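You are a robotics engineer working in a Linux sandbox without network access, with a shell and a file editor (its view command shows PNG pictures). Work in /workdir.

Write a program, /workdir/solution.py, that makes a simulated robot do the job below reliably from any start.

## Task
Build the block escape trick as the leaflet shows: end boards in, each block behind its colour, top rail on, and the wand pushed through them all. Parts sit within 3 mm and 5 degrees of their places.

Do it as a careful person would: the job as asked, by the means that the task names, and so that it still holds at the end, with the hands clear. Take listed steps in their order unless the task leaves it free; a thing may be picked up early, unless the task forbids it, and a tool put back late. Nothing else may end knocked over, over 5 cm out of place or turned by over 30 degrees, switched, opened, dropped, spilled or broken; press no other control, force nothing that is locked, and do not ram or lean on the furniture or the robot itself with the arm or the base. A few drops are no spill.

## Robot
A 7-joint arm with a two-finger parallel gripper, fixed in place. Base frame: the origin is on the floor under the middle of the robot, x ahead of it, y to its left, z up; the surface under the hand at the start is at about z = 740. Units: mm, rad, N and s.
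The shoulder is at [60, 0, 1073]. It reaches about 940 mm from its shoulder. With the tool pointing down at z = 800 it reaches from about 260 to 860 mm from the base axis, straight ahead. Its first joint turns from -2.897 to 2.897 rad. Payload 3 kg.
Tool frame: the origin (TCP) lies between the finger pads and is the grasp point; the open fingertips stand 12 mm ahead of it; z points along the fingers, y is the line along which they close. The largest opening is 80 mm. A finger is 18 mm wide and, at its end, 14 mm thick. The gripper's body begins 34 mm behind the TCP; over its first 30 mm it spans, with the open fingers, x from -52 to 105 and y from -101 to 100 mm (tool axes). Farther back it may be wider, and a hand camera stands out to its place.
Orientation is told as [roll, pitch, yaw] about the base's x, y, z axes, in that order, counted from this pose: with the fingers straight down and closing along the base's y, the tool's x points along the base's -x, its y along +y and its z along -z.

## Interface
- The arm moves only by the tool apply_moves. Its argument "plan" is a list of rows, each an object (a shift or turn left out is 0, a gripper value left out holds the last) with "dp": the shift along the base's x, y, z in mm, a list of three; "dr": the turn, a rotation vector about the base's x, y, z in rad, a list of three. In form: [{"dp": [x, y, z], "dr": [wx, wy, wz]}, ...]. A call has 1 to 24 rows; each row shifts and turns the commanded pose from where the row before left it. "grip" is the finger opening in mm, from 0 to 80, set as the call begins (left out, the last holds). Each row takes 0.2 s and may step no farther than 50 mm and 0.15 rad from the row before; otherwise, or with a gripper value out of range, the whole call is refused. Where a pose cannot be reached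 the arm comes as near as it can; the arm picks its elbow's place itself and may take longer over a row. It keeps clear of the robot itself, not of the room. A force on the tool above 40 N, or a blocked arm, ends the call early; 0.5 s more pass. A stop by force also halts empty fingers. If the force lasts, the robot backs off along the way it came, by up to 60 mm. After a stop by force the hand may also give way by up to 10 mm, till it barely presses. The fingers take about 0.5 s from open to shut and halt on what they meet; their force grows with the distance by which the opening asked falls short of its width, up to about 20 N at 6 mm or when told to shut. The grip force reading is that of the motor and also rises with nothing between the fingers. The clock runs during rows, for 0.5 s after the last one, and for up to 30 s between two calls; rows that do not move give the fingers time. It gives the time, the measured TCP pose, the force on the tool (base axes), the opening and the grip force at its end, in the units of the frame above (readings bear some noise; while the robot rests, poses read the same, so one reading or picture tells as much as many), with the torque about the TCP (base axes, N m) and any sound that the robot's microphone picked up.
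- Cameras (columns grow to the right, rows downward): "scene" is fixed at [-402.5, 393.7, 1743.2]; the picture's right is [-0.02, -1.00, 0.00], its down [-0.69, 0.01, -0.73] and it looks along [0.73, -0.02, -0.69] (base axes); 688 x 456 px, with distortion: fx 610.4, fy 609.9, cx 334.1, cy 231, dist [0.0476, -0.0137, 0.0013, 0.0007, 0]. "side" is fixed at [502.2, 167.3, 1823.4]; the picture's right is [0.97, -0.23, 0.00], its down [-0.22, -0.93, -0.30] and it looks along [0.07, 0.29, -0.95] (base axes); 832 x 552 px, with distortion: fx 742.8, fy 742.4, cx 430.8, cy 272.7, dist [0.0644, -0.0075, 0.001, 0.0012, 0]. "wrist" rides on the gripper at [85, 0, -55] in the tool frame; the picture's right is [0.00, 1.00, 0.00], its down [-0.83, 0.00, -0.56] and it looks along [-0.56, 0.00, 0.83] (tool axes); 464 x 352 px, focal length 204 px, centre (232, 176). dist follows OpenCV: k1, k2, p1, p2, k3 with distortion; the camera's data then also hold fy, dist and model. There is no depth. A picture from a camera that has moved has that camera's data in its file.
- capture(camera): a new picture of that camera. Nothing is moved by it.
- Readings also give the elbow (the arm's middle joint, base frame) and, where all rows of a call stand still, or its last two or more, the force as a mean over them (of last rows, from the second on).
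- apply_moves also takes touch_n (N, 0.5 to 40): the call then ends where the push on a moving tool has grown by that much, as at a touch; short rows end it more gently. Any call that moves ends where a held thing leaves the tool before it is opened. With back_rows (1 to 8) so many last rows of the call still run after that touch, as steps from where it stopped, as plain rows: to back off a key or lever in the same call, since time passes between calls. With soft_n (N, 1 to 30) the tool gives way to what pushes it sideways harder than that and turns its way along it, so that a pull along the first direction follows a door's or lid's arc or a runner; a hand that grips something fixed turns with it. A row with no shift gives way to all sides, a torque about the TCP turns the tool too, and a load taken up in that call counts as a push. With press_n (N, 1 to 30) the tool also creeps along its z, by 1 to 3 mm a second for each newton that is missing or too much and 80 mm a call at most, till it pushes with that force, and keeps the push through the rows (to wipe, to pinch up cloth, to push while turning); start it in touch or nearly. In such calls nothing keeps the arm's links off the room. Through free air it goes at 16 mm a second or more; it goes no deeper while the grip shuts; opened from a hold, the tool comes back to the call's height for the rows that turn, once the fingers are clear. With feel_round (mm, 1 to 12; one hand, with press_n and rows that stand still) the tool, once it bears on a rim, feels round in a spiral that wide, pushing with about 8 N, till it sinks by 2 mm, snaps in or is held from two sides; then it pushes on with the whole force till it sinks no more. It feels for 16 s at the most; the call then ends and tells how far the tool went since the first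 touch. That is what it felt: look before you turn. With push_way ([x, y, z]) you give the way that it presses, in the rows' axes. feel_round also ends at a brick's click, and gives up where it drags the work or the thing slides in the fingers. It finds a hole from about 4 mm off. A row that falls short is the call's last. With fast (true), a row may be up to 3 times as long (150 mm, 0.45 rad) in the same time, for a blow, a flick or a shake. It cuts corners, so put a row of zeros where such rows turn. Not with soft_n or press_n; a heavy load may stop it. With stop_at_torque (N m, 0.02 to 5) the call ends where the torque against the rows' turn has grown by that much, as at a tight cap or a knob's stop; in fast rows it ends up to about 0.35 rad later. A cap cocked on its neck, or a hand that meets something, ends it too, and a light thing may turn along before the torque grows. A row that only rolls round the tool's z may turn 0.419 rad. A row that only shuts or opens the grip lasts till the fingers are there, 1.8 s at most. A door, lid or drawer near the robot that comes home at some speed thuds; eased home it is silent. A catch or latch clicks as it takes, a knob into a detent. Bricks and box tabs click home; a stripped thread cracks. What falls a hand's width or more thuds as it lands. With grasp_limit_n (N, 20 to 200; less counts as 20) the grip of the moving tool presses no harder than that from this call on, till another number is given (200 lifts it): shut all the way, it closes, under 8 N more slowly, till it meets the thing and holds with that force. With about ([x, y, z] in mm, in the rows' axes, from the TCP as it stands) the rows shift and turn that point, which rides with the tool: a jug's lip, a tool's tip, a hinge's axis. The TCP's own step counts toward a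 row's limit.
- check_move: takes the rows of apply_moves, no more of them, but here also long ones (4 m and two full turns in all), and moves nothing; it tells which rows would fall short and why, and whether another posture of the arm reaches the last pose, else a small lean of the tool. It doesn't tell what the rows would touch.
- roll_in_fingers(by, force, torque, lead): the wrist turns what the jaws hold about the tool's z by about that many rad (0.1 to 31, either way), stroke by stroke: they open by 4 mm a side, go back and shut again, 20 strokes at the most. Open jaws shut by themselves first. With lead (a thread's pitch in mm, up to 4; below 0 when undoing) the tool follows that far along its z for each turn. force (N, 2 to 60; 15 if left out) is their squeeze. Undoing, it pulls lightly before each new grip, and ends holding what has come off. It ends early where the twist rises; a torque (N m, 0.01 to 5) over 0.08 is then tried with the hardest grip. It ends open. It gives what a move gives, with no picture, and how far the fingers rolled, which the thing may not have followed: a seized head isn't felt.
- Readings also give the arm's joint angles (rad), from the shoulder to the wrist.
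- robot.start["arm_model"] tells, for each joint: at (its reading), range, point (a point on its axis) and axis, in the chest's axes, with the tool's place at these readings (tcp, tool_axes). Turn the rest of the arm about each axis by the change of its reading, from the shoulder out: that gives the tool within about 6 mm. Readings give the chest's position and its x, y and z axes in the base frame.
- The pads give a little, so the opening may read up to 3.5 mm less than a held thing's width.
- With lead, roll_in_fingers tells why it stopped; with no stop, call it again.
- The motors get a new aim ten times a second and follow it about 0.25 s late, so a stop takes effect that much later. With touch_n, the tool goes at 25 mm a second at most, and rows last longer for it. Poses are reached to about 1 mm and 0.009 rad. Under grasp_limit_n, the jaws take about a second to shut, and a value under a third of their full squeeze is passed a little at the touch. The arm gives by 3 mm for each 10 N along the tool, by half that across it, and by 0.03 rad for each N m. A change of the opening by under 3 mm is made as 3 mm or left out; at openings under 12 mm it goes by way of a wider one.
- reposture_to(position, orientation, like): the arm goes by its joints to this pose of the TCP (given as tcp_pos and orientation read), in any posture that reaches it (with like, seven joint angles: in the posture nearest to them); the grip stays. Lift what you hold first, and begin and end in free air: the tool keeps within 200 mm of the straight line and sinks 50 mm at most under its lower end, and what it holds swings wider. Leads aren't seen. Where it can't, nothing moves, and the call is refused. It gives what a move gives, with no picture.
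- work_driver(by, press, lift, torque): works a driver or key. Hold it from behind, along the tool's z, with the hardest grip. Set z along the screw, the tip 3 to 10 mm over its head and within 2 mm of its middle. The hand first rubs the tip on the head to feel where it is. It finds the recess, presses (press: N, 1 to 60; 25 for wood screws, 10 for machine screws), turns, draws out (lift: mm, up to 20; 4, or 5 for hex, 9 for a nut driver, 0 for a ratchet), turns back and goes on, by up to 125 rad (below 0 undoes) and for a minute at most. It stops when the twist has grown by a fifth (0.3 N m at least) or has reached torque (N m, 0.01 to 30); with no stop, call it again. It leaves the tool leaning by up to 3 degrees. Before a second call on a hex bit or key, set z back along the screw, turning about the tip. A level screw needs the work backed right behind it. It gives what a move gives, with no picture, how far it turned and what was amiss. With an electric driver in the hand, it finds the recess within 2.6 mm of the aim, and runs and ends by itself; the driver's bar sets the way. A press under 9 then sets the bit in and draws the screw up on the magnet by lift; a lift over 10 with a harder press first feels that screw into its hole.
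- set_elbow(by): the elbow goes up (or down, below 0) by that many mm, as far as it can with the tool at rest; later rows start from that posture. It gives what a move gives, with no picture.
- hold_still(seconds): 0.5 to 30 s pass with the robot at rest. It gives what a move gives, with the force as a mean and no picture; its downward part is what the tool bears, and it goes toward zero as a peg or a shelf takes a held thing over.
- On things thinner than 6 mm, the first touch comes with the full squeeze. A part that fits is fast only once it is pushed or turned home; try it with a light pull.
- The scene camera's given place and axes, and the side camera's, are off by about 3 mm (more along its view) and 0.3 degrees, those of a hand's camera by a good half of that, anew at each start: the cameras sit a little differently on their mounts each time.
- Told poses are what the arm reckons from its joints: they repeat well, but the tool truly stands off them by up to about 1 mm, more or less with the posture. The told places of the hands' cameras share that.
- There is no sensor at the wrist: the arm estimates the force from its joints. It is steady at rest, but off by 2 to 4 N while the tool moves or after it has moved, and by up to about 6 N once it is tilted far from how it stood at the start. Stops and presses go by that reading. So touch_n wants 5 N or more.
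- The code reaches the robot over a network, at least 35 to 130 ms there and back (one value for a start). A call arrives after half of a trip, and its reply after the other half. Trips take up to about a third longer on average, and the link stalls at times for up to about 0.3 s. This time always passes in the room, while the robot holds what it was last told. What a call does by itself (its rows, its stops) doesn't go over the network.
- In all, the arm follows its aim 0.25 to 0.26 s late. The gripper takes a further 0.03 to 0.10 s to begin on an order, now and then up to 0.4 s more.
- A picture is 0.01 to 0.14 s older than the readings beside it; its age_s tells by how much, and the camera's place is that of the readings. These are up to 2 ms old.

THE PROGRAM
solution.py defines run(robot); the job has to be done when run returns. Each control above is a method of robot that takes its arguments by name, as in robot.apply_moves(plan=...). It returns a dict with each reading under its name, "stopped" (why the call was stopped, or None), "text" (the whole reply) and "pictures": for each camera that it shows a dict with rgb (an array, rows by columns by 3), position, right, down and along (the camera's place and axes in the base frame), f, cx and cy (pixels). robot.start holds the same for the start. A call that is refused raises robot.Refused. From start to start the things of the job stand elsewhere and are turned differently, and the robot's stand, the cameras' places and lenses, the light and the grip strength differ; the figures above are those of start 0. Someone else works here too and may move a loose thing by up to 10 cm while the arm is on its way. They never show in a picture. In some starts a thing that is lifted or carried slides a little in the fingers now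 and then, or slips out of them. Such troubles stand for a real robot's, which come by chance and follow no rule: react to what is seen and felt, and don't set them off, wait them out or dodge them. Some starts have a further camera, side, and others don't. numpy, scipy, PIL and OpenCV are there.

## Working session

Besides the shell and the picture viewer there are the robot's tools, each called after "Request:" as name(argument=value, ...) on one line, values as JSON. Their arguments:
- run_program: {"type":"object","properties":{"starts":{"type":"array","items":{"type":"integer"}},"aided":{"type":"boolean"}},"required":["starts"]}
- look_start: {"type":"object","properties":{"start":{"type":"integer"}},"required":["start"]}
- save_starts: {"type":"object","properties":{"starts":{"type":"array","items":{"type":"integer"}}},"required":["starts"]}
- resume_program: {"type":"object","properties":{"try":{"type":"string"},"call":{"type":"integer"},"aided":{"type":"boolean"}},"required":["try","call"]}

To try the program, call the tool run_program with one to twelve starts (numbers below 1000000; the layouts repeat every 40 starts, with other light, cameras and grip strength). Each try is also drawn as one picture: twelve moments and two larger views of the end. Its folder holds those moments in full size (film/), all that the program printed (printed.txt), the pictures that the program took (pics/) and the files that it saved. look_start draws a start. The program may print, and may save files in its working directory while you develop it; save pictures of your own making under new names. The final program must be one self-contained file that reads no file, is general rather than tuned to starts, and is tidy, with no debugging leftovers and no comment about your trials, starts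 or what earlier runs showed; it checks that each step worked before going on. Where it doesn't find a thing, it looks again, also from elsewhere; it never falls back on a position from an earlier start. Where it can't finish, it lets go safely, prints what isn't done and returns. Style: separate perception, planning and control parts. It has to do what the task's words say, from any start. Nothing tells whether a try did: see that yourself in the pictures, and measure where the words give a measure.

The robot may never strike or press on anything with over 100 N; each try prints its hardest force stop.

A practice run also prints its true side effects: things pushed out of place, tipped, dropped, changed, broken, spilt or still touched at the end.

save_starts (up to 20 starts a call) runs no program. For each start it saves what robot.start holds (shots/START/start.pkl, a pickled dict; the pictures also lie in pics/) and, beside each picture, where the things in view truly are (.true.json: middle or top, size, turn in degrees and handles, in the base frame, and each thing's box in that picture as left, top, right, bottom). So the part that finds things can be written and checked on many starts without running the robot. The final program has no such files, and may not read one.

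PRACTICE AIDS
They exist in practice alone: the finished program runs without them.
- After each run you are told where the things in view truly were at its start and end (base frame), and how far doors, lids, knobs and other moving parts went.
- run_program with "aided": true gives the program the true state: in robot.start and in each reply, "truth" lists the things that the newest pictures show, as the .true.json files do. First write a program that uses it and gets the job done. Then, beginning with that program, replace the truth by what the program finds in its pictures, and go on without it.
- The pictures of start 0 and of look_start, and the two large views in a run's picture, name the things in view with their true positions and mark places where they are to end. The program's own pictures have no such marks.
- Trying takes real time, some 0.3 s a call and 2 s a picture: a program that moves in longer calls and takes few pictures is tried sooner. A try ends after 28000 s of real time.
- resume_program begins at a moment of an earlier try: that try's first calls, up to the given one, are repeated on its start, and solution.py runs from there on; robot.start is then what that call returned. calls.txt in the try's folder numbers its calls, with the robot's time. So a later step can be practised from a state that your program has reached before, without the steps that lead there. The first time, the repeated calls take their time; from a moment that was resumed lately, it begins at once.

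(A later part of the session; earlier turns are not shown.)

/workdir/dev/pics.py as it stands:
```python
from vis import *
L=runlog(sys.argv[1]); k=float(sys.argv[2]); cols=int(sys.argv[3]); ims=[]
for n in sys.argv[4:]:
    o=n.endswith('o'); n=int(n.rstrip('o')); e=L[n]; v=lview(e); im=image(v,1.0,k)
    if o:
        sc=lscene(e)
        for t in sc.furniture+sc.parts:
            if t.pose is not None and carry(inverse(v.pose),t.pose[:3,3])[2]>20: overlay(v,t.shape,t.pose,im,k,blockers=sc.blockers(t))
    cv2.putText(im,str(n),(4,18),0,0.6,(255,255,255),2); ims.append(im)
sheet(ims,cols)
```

View /workdir/v/m.png

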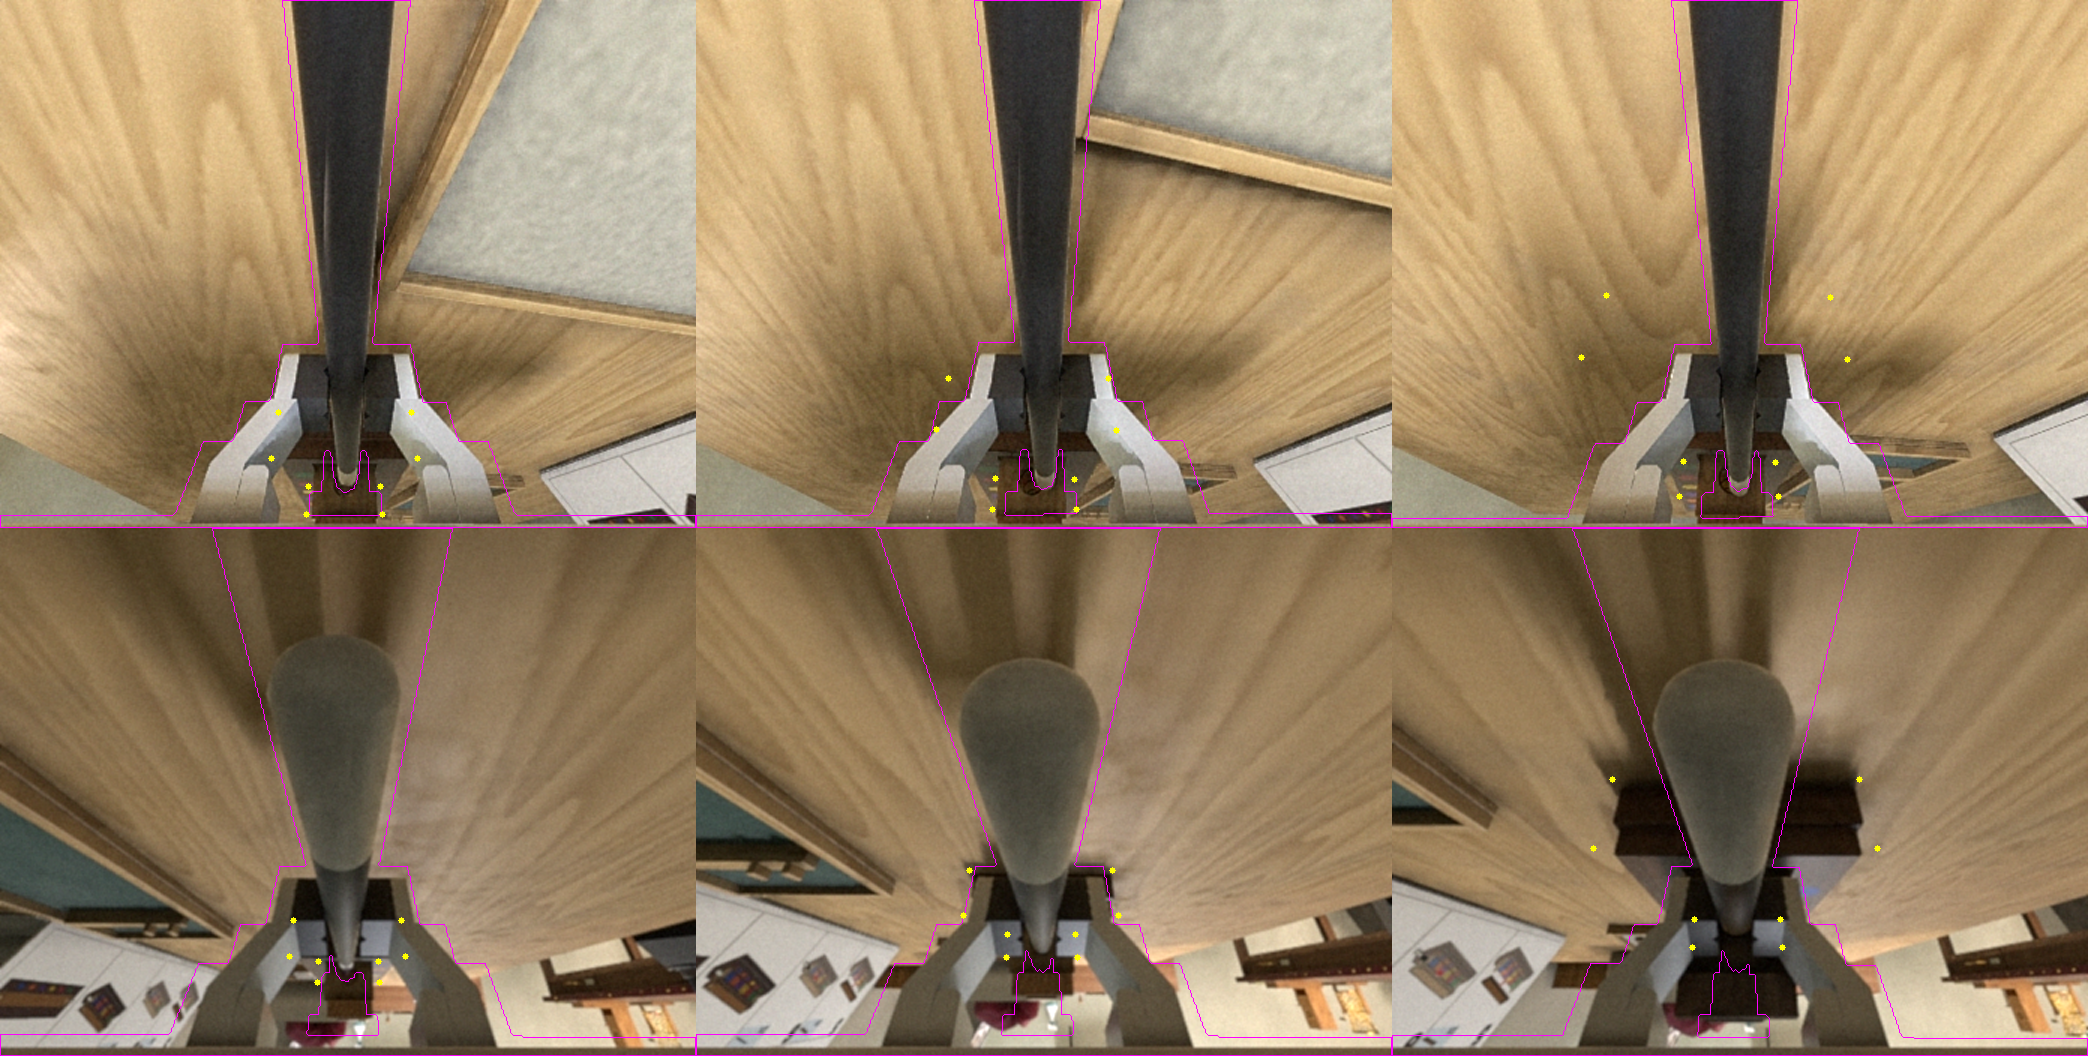

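```bash
cd /workdir; grep -v SOUND runs/020_start102/hook.txt | tr -s ' ' | cut -c1-175 | sed -n 13,62p; cd dev; python3 pics.py 020_start102 1.1 4 12 13o 14o 15o 16o 17o 18o 19o
```

```text
[54s c22 p10] locate orange block True [438. 588.7 762.6] q156/0.56 err [-1. 0.7 0.6] 0.2
[54s c22 p10] locate purple block True [311.1 641.9 762.4] q100/0.39 err [ 0.1 -0.1 0.4] -0.8
[54s c22 p10] locate end board True [418.1 712. 774.9] q63/0.29 err [-0.9 -0. 0.9] 1.0
[54s c22 p10] locate end board True [470.8 652.3 775.1] q57/0.22 err [-1.2 0.3 1.1] 0.8
[70s c24 p11] track end board True [ 0.2 -0.6 -0.6] [-0. 0.2 0.2] q50/0.41 err [-0.6 0.5 0.4] 1.2 
[70s c24 p11] locate green block False 
[75s c27 p11] SEIZE end board w44 gap58 at [-0.5 0. 6. ] r797 tw69 p-10 ro-0 read 43.6 off [0.1 0. 0.1] [0. 0.1 0. ]
[81s c31 p12] held end board True [ 0.2 -0.5 -0.2] [ 0.2 0.2 -0. ] q41/0.45 err [-0.4 1.7 -0.4] 0.5
[81s c31 p12] plinth True [0.2 0.5 0.1] [-0. 0. 0.] q0.43 err [-0. 2.1 0.1] 0.5
[84s c33 p12] STOP stopped in row 7: the held thing left the tool; the commanded pose is now the measured one [] [525.6, 365.3, 814.8] [-0.4, -3.0, 1.5] 31.5 [0.524, 0.548, 0.
[84s c33 p12] SETBACK in insert : the end board slipped out felt [ 0. 0.4 -7.9] [0.2 0.2 0. ] [-0.4, -3.0, 1.5] gap 31.5
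[85s c34 p12] HUNT end board
[92s c38 p14] locate end board True [662.6 302. 797.3] q30/0.43 err [114.6 -45. -66.7] -84.4 tilt4
[107s c40 p15] track end board False [0. 0. 0.] [ 0. 0. -0.] q-25/-0.24 err [133.6 -72. 21.3] 89.6 tilt90 
[107s c40 p15] SETBACK in approach : the end board is not where it was 
[107s c40 p15] HUNT end board
[113s c44 p17] locate end board True [792.1 319.7 778.3] q38/0.34 err [263.1 -54.3 2.3] 77.8 tilt90
[130s c46 p18] track end board False [ 0. 0. -0.] [-0. -0. -0.] q-22/-0.22 err [263.1 -54.3 2.3] 77.8 tilt90 
[130s c46 p18] SETBACK in approach : the end board is not where it was 
[130s c46 p18] HUNT end board
[139s c51 p20] locate blue block False 
[139s c51 p20] locate end board False 
[154s c55 p22] locate blue block False 
[154s c55 p22] locate end board False 
[181s c61 p24] locate end board False 
[198s c65 p26] locate green block True [378.9 655.1 760. ] q17/0.30 err [-17.1 17.1 -2. ] -9.6
[198s c65 p26] locate blue block False 
[198s c65 p26] locate purple block False 
[198s c65 p26] locate end board False 
[225s c70 p28] locate end board True [768.4 392.8 768.2] q40/0.36 err [239.4 18.8 -7.8] -10.7 tilt90
[267s c74 p29] track top rail True [-0.4 0.3 0.3] [-0. 0. -0.1] q92/0.57 err [-1.4 2.6 0.5] 0.4 
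[267s c74 p29] locate end board False 
[277s c77 p29] SEIZE top rail w40 gap46 at [109.4 1.8 7.7] r841 tw-76 p-10 ro13 read 38.5 off [ 0.6 0. -0.9] [ 0. 0.1 -0. ]
[285s c81 p30] held top rail True [-0.7 -0.4 -0.5] [-0.2 0.1 0. ] q38/0.42 err [-1.2 0.9 0.4] 0.5
[290s c84 p30] INSERT r540 tw7 p-10 ro13 spare end [ 0.5 0.8 -3.3] [-0.2 -0. -0.3] None [1.0, -0.1, 0.1]
[296s c88 p31] track end board False [-0. 0. 0.] [ 0. 0. -0.] q-7/-0.08 err [239.4 18.8 -7.8] -10.7 tilt90 
[296s c88 p31] SETBACK in approach : the end board is not where it was 
[296s c88 p31] HUNT end board
[302s c92 p33] locate end board True [728.1 488. 762.6] q39/0.26 err [199.1 114. -13.4] 78.1 tilt90
[302s c92 p33] SETBACK in carry_on : there is no way to take hold of the end board 
[302s c92 p33] HUNT end board
[317s c96 p35] locate green block True [393.5 639.6 761.5] q22/0.25 err [-2.5 1.6 -0.5] -88.8
[317s c96 p35] locate end board False 
[335s c101 p37] locate green block False 
[335s c101 p37] locate end board False 
[351s c105 p39] locate end board True [544.8 559. 773.5] q38/0.38 err [ 72.8 -93. -0.5] 1.1
[369s c108 p40] track end board False [ 0. -0. 0.] [-0. -0. -0.] q-11/-0.09 err [ 72.8 -93. -0.5] 1.1 
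[369s c108 p40] SETBACK in approach : the end board is not where it was 
[369s c108 p40] HUNT end board
[374s c112 p42] locate end board False 
```

```bash
cd /workdir && wc -l src/*.py dev/hook.py && cat build.sh && cat src/40_control.py
```

```text
   185 src/10_geometry.py
   247 src/15_shapes.py
   351 src/20_perception.py
   287 src/25_scene.py
   479 src/30_planning.py
   517 src/40_control.py
   164 dev/hook.py
  2230 total
#!/bin/bash
cd /workdir
python3 - "$@" <<'P'
import sys, glob
parts=[open(f).read().strip('\n') for f in sorted(glob.glob('src/*.py'))]
open('dev/sol.py','w').write('\n\n\n'.join(parts)+'\n')
parts+=[open(f).read().strip('\n') for f in sys.argv[1:]]
open('solution.py','w').write('\n\n\n'.join(parts)+'\n')
P
python3 -m py_compile solution.py
# ======================================================================================
# Control
# ======================================================================================

TOUCH, GENTLY = 7.0, 2.5
WAND_SLACK = 1.4
NUDGES = 1.5 * np.array([(0, 0), (0, 0), (1, 0), (-1, 0), (0, 1), (0, -1), (1, 1), (-1, -1), (1, -1), (-1, 1)])


class Setback(Exception):
    """A step went wrong in a way that a new look and a new try may mend."""


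class Trouble(Exception):
    """The job cannot be finished."""


class Arm:
    """The robot's controls, in terms of poses."""

    def __init__(self, robot):
        self.robot = robot
        self.read(robot.start)
        self.aim = self.pose

    def read(self, reply):
        self.pose = tool_pose(reply['tcp_pos'], *reply['orientation'][::-1])
        self.gap, self.joints = reply['finger_gap'], reply['joint angles']

    def call(self, control, **arguments):
        """Runs a control that moves, and tells whether it ran to its end."""
        try:
            reply = control(**arguments)
        except self.robot.Refused as refusal:
            raise Setback(f'a move was refused ({refusal})') from refusal
        self.read(reply)
        done = not reply['stopped'] and 'out of reach' not in reply['text']
        if not done:
            self.aim = self.pose
        return done

    def follow(self, poses, step=48.0, **options):
        """Goes through the poses in straight lines, in the robot's whole tenths of a mm; tells whether it got there."""
        rows = []
        for pose in poses:
            move, spin = difference(self.aim, pose)
            count = int(max(np.linalg.norm(move) / step, np.linalg.norm(spin) / 0.145)) + 1
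            marks = np.linspace(self.aim[:3, 3], pose[:3, 3], count + 1).round(1)
            rows += [{'dp': dp.tolist(), 'dr': (spin / count).tolist()} for dp in np.diff(marks, axis=0).round(1)]
            self.aim = pose
        return all(self.call(self.robot.apply_moves, plan=rows[k:k + 24], **options) for k in range(0, len(rows), 24))

    def feel(self, pose, step=5.0):
        """Goes slowly towards a pose, and stops at a touch."""
        return self.follow([pose], step=step, touch_n=TOUCH)

    def press(self, poses, **options):
        """Goes through the poses while it presses lightly downward."""
        self.follow(poses, step=4.0, press_n=5, push_way=[0, 0, -1], **options)
        self.aim = self.pose

    def rebase(self):
        """In free air the tool stands at its aim; if not, a press has shifted the aim that the robot keeps."""
        distance, angle = apart(self.aim, self.pose)
        if distance > 1.8 or angle > 1.2 * DEG:
            self.aim = self.pose

    def settle(self, goal, back, lever):
        """Takes out the error across the way back, also that of a point as far from the tool as the lever."""
        for _ in range(3):
            move, spin = difference(self.pose, goal)
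            move -= back * (move @ back)
            if np.linalg.norm(move) + lever * np.linalg.norm(spin) < 0.8:
                break
            aim = displaced(self.aim, 0.6 * move, 0.6 * spin)
            self.follow([moved(aim, 4 * back), aim])

    def grip(self, gap):
        self.follow([self.aim] * 3, grip=float(gap))

    def holds(self, width):
        return -5.0 < self.gap - width < 3.0

    def raise_elbow(self):
        if abs(self.joints[2]) > 0.6:
            self.call(self.robot.set_elbow, by=400)

    def picture(self):
        return self.robot.capture(camera='wrist')['pictures']['wrist']


class Builder:
    """Does the job, step by step, and checks each step."""

    def __init__(self, robot):
        start = robot.start
        self.arm, self.scene, self.load = Arm(robot), Scene(), None
        chest = frame(*start['chest axes'], start['chest position'])
        self.planner = Planner(self.scene, Reach(start['arm_model'], chest, self.arm.pose))
        self.heading = heading_of(start['pictures']['scene'])

    # ---------------------------------------------------------------- moving and looking

    def move(self, poses, **options):
        if not self.arm.follow(poses, **options):
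            if not self.has_slipped():
                self.planner.failed.append(poses[-1])
            raise Setback('the arm was stopped on its way')
        self.arm.rebase()

    def travel(self, goal, gap=None):
        path = self.planner.path(self.arm.aim, goal, max(gap or 0, self.arm.gap), self.load)
        if path is None:
            self.planner.failed.append(goal)
            raise Setback('there is no clear way')
        self.move([*path, goal], **({'grip': float(gap)} if gap else {}))

    def look(self, held=Boxes()):
        if self.load:
            self.load.thing.pose = self.load.pose(self.arm.pose)
        return View(self.arm.picture(), self.arm.pose, self.arm.gap, self.scene.mount, self.scene.cast, held)

    def look_at(self, target, distance, yaws, slant=32 * DEG):
        """Views of a target, with the camera facing about these ways."""
        views = []
        for yaw in yaws:
            pose = self.planner.viewpoint(target, distance, yaw, slant, self.load)
            if pose is not None:
                self.travel(pose)
                views.append(self.look(self.load.solids() if self.load else Boxes()))
        return views

    def has_slipped(self):
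        return self.load is not None and not self.arm.holds(self.load.grasp['width'])

    def persist(self, action, *arguments, tries=4):
        """Runs an action till it goes through without a setback."""
        for _ in range(tries):
            try:
                return action(*arguments)
            except Setback as setback:
                reason = setback
                with contextlib.suppress(Setback):
                    self.recover()
        raise Trouble(reason)

    def recover(self):
        """Notes a load that has slipped out, and brings the hand up into the open."""
        arm = self.arm
        if self.has_slipped():
            self.load.thing.lose(self.load.pose(arm.pose)[:3, 3])
            self.load = None
        elif self.load and self.load.thing.seat:
            self.let_go(self.load.thing.pose)
        if arm.aim[2, 3] < CRUISE - 30:
            arm.feel(moved(arm.aim, (CRUISE - 30 - arm.aim[2, 3]) * Z))
        arm.raise_elbow()

    # ---------------------------------------------------------------- finding the things

    def survey(self):
        """Looks over the table from above, and finds the large things."""
        scene = self.scene
        self.move([moved(self.arm.aim, max(SURVEY_CLEAR - self.arm.aim[2, 3], 0) * Z)])
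        views = []
        for sweep in survey_sweeps(self.heading):
            for pose in sweep:
                self.travel(pose)
                views.append(self.look())
            scene.take_overview(views)
            if all([thing.pose is not None or scene.locate(thing, views) for thing in scene.furniture]):
                break
        if scene.plinth.pose is None:
            raise Trouble('the plinth was not found')

    def calibrate(self):
        """Looks at the plinth from all sides, to learn its place and how the camera sits on the hand."""
        scene = self.scene
        centre = scene.plinth.pose[:3, 3]
        views = self.look_at(centre, 170, outward(centre) + np.array([2, 1, 0, -1]) * QUARTER)
        if not (views and scene.calibrate(views) and scene.read_dots(views)):
            self.hunt(scene.plinth)
            raise Setback('the plinth is not where it was seen')
        for thing in scene.furniture[1:]:
            if thing.pose is not None:
                scene.adopt(thing, [thing.pose], scene.overview + views)

    def find_parts(self):
        scene = self.scene
        for tray, parts in ((scene.wand_tray, scene.parts[-2:]), (scene.block_tray, scene.parts[:-2])):
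            centre = (scene.plinth if tray.pose is None else tray).pose[:3, 3]
            sides = outward(centre) + np.array([-45, 45]) * DEG
            views = scene.overview if tray is scene.wand_tray else self.look_at(centre, 230, sides)
            for part in parts:
                part.lose(centre)
                scene.locate(part, views, centre, 60 if tray is scene.wand_tray else 140)
        self.find_lost_parts()

    def find_lost_parts(self):
        for part in self.scene.parts:
            if part.pose is None:
                self.hunt(part)
                part.seat = self.scene.seat_of(part, part.pose)

    def hunt(self, thing):
        """Looks for a thing round where it was last known to be, then farther and farther off."""
        scene = self.scene
        last = thing.whereabouts if thing.pose is None else thing.pose[:2, 3]
        tiles = sorted(workplace(190), key=lambda tile: np.linalg.norm(tile - last))
        twist = np.clip(polar(self.arm.aim)[3] / DEG - 40, -90, 20)
        for turned, centre in [(0, last), (90, last)] + [(45, tile) for tile in tiles[:14]]:
            sides = outward(centre) + (np.array([0, 80]) + twist + turned) * DEG
            views = self.look_at(np.append(centre, TABLE + 15), 180 + thing.shape.radius, sides)
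            scene.refresh([scene.block_tray, scene.wand_tray] + scene.loose(thing, self.load and self.load.thing), views)
            if views and scene.locate(thing, views, centre, leaning=True):
                return
        raise Trouble(f'the {thing.name} was not found')

    def sight_load(self, view):
        if self.has_slipped():
            raise Setback(f'the {self.load.thing.name} slipped out')
        if self.scene.track_held(self.load.thing, view):
            self.load.grasp['pose'] = inverse(self.load.thing.pose) @ view.tool

    def check(self, parts, views):
        """Notes which of the parts the views show in their places."""
        scene = self.scene
        for part in parts:
            if scene.track(part, views):
                part.seat = scene.seat_of(part, part.pose)
            else:
                part.lose(part.pose[:3, 3])

    def inspect(self, parts):
        """Checks the parts from both sides of the plinth; with the wand in, from beyond its ends."""
        plinth, views = self.scene.plinth, []
        out, skew = (WAND_END, 35 * DEG) if self.scene.wand.seat else (0, 0)
        sides = [(way, yaw_of(plinth.pose) + way * QUARTER + skew) for way in (-1, 1)]
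        for way, yaw in sorted(sides, key=lambda side: abs(wrap(side[1] - yaw_of(self.arm.aim @ TOOL_DOWN)))):
            views += self.look_at(carry(plinth.pose, (way * out, 0, BLOCK_Z)), 190 - out / 3, [yaw], slant=45 * DEG)
        if not self.scene.track_plinth(views):
            self.hunt(plinth)
        self.check(parts, views)

    # ---------------------------------------------------------------- taking hold

    def approach(self, thing, plan):
        """Brings the open hand in front of a grasp that was planned on a look from there; returns that plan."""
        scene = self.scene
        for looks in range(5):
            chosen = plan(thing, self.arm.aim)
            if chosen is None:
                return None
            standoff = thing.pose @ chosen[0]['pose'] @ shift(z=-STANDOFF)
            distance, angle = apart(standoff, self.arm.aim)
            if looks and distance < 20 and angle < 12 * DEG:
                return chosen
            self.travel(standoff, chosen[1])
            view = self.look()
            if thing.seat:
                scene.track_plinth([view])
            if not scene.track(thing, [view]):
                thing.lose(thing.pose[:3, 3])
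                raise Setback(f'the {thing.name} is not where it was')
            scene.refresh(scene.loose(thing), [view])
        raise Setback(f'the {thing.name} could not be made out well')

    def seize(self, thing, grasp, gap):
        tool = thing.pose @ grasp['pose']
        standoff = tool @ shift(z=-STANDOFF)
        self.move([standoff, tool @ shift(z=-30)], step=25.0, grip=float(gap))
        self.arm.feel(tool)
        if apart(self.arm.pose, tool)[0] < 3.0:
            self.arm.grip(0)
            if self.arm.holds(grasp['width']):
                self.load = Load(thing, grasp)
                self.load.allow_for(inverse(tool) @ self.arm.pose)
                return
            self.arm.grip(gap)
        self.planner.failed.append(tool)
        self.arm.follow([standoff], step=15.0)
        raise Setback(f'the {thing.name} could not be gripped')

    def fetch(self, thing, direct):
        """Takes up a part; tells whether there was a grasp for it."""
        chosen = self.approach(thing, lambda part, hand: self.planner.grasp(part, hand, direct))
        if chosen:
            self.seize(thing, *chosen)
            thing.views = []
            raised = moved(self.arm.aim, LIFT * Z)
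            self.move([moved(self.arm.aim, 15 * Z)], step=8.0)
            self.move([raised], step=15.0)
        return bool(chosen)

    # ---------------------------------------------------------------- setting down

    def present(self, places):
        """Brings the load in front of one of the places; returns it, and the tool's pose for letting go there."""
        thing, plinth_sought = self.load.thing, False
        for looks in range(6):
            thing.pose = self.load.pose(self.arm.pose)
            chosen = self.planner.place(self.load, places)
            if chosen is None:
                return None
            place, goal = chosen
            hover = moved(goal, place.back * place.hover)
            distance, angle = apart(hover, self.arm.aim)
            if looks and distance < 15 and angle < 10 * DEG:
                return chosen
            self.travel(hover)
            view = self.look()
            self.sight_load(view)
            if place.anchor and (not self.scene.track_plinth([view]) or place.misses == 3) and not plinth_sought:
                self.hunt(self.scene.plinth)
                plinth_sought = True
        raise Setback(f'the {thing.name} does not keep still in the fingers')

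    def lower(self, place, short):
        """Lowers the load till it rests; where it bears on a rim, presses it home or feels round for the opening."""
        arm = self.arm

        def push():
            arm.feel(moved(arm.aim, -place.back * (short() + 2.5)), step=GENTLY)

        push()
        for remedy in (push, lambda: arm.press([arm.aim] * 6), lambda: arm.press([arm.aim] * 2, feel_round=2)):
            if place.anchor and place.leeway * 0.7 < short() < place.entry + 4 and not self.has_slipped():
                remedy()

    def thread(self, way):
        """Slides the wand in by stages, and tells whether the plinth stayed: it gives way too lightly to be felt."""
        stages = int(np.linalg.norm(way) // 45) + 1
        for _ in range(stages):
            free = self.arm.feel(moved(self.arm.aim, way / stages), step=GENTLY)
            if self.scene.is_shoved(way / stages, self.look(self.load.solids())):
                return False
            if not free:
                break
        return True

    def insert(self, place, goal):
        """Guides the load into its place, and makes sure that it went all the way."""
        arm, back, thing, stayed = self.arm, place.back, self.load.thing, True
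        across = np.cross(back, place.pose[:3, 1]), place.pose[:3, 1]
        goal = moved(goal, np.dot(NUDGES[place.misses % len(NUDGES)], across))
        hover, mouth = moved(goal, back * place.hover), moved(goal, back * (place.entry + 3))

        def short():
            return (arm.pose - goal)[:3, 3] @ back

        self.move([hover])
        if arm.feel(mouth):
            if place.anchor:
                arm.settle(mouth, back, thing.shape.radius * 0.7)
            if place in self.scene.wand.places:
                stayed = self.thread(-back * short())
            else:
                self.lower(place, short)
        if self.has_slipped():
            raise Setback(f'the {thing.name} slipped out')
        if short() > place.leeway or not stayed:
            place.misses += 1
            self.load.misses += 1
            arm.follow([hover], step=12.0)
            if not stayed:
                self.hunt(self.scene.plinth)
            raise Setback(f'the {thing.name} did not go in')

    def let_go(self, like):
        """Opens the fingers and backs off; the thing is taken to lie as it was held."""
        load, self.load = self.load, None
        load.thing.pose = load.thing.shape.nearest(load.pose(self.arm.pose), like)
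        load.thing.views = []
        self.arm.grip(load.grasp['width'] + RELEASE)
        self.move([self.arm.aim @ shift(z=-back) for back in (8, 20, 40, STANDOFF)])

    def put_back(self):
        """Takes the load back to where it came from, lowers it till it touches, and lets go."""
        thing, origin = self.load.thing, self.load.origin
        self.travel(moved(origin, LIFT * Z))
        self.arm.feel(origin)
        self.let_go(thing.pose)
        thing.lose(thing.pose[:3, 3])

    def confirm(self, part, place):
        """Looks whether a part that was felt to go in is in its place: from where the hand is, then from the sides."""
        scene, views = self.scene, [self.look()]
        offset = scene.wand_offset() if part is scene.wand else 0

        def presume():
            part.seat, part.pose, part.views = place, scene.in_holes(offset) if part is scene.wand else place.pose, []

        presume()
        scene.track_plinth(views)
        self.check([part], views)
        if part.seat is None:
            presume()
            self.inspect([part])

    def deliver(self, direct):
        """Sets the load in its place or, where that cannot be done with this grasp, on a spare place."""
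        thing = self.load.thing
        chosen = self.present(thing.places) if direct and self.load.misses < 4 else None
        if chosen is None:
            spare = self.planner.spare_place(thing, self.load.grasp[None], 0)
            chosen = spare and self.present([spare[0]])
        if chosen is None:
            self.put_back()
            raise Setback(f'there is nowhere to set the {thing.name} down')
        place = chosen[0]
        self.insert(*chosen)
        self.let_go(place.pose)
        if place.anchor:
            self.confirm(thing, place)
        else:
            Ground().settle(thing.shape, thing.pose[None])

    def drag(self, part, tool, way):
        """Draws a part along with the shut fingers pressed lightly on its top."""
        self.travel(moved(tool, STANDOFF * Z))
        self.arm.grip(0)
        depth = part.shape.solids.at(part.pose).corners()[:, 2].max() - part.pose[2, 3]
        part.lose(part.pose[:3, 3] + way)
        self.move([moved(tool, 15 * Z)], step=15.0)
        if not self.arm.feel(moved(tool, -(depth + 2) * Z), step=GENTLY):
            self.arm.press([moved(self.arm.aim, way)])
        self.move([moved(self.arm.aim, STANDOFF * Z)], step=20.0)

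    def push_wand(self):
        """Takes the wand by its free end and pushes it farther in."""
        scene, wand = self.scene, self.scene.wand
        chosen = self.approach(wand, self.planner.stroke)
        if chosen is None:
            wand.lose(wand.pose[:3, 3])
            raise Setback('there is no way to take hold of the wand')
        grasp, gap, way = chosen
        self.seize(wand, grasp, gap)
        level = WAND.nearest(scene.in_holes(scene.wand_offset()), wand.pose) @ grasp['pose']
        self.arm.feel(level)
        self.arm.feel(moved(level, way), step=GENTLY)
        self.let_go(wand.pose)
        wand.pose = scene.in_holes(scene.wand_offset())

    # ---------------------------------------------------------------- the steps of the job

    def is_done(self, part):
        return part.seat is not None and (part is not self.scene.wand or abs(self.scene.wand_offset()) < WAND_SLACK)

    def make_room(self, thing):
        """Sets aside a part that is in the thing's way or, where none can be gripped, draws one aside."""
        other = self.planner.hindrance(thing, self.arm.aim)
        if other and self.fetch(other, direct=False):
            return self.deliver(direct=False)
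        chosen = self.planner.drag(thing, self.arm.aim)
        if chosen is None:
            thing.lose(thing.pose[:3, 3])
            raise Setback(f'there is no way to take hold of the {thing.name}')
        return self.drag(*chosen)

    def carry_on(self, thing):
        """Takes a part one move nearer to its place."""
        if self.load or self.fetch(thing, direct=True):
            self.deliver(direct=self.load.thing is thing)
        else:
            self.make_room(thing)

    def install(self, thing):
        for _ in range(12):
            self.find_lost_parts()
            if self.is_done(thing):
                return
            if thing.seat:
                self.push_wand()
            else:
                self.carry_on(thing)
        raise Trouble(f'the {thing.name} could not be brought to its place')

    def assemble(self, steps, inspected):
        """Does the steps in their order, till a look from the sides shows the inspected parts in their places."""
        for _ in range(4):
            for step in steps:
                while waiting := [part for part in step if not self.is_done(part)]:
                    easy = (p for p in waiting if p.pose is not None and self.planner.grasp(p, self.arm.aim, indirect=False))
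                    self.persist(self.install, next(easy, waiting[0]) if len(waiting) > 1 else waiting[0], tries=16)
            self.persist(self.inspect, inspected)
            if all(map(self.is_done, inspected)):
                return
        raise Trouble('the parts do not stay in their places')

    def build(self):
        scene = self.scene
        self.persist(self.survey)
        self.persist(self.calibrate)
        self.persist(self.find_parts)
        steps = assign_places(scene)
        self.assemble(steps[:-2], scene.parts[:-2])
        self.assemble(steps, scene.parts[-2:])

    def give_up(self):
        """Sets down what the hand holds, where it came from or else right below, and lifts the hand clear."""
        with contextlib.suppress(Trouble):
            self.persist(lambda: self.load and self.put_back(), tries=2)
        with contextlib.suppress(Setback):
            if self.load:
                self.arm.feel(moved(self.arm.aim, (TABLE + 12 - self.arm.aim[2, 3]) * Z))
                self.let_go(self.load.thing.pose)
            self.recover()


def run(robot):
    builder = Builder(robot)
    try:
        builder.build()
    except Trouble as trouble:
        builder.give_up()
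        missing = [part.name for part in builder.scene.parts if not builder.is_done(part)]
        print(f'Not finished: {trouble}. Not in place: {", ".join(missing) or "none that is known"}.')
```

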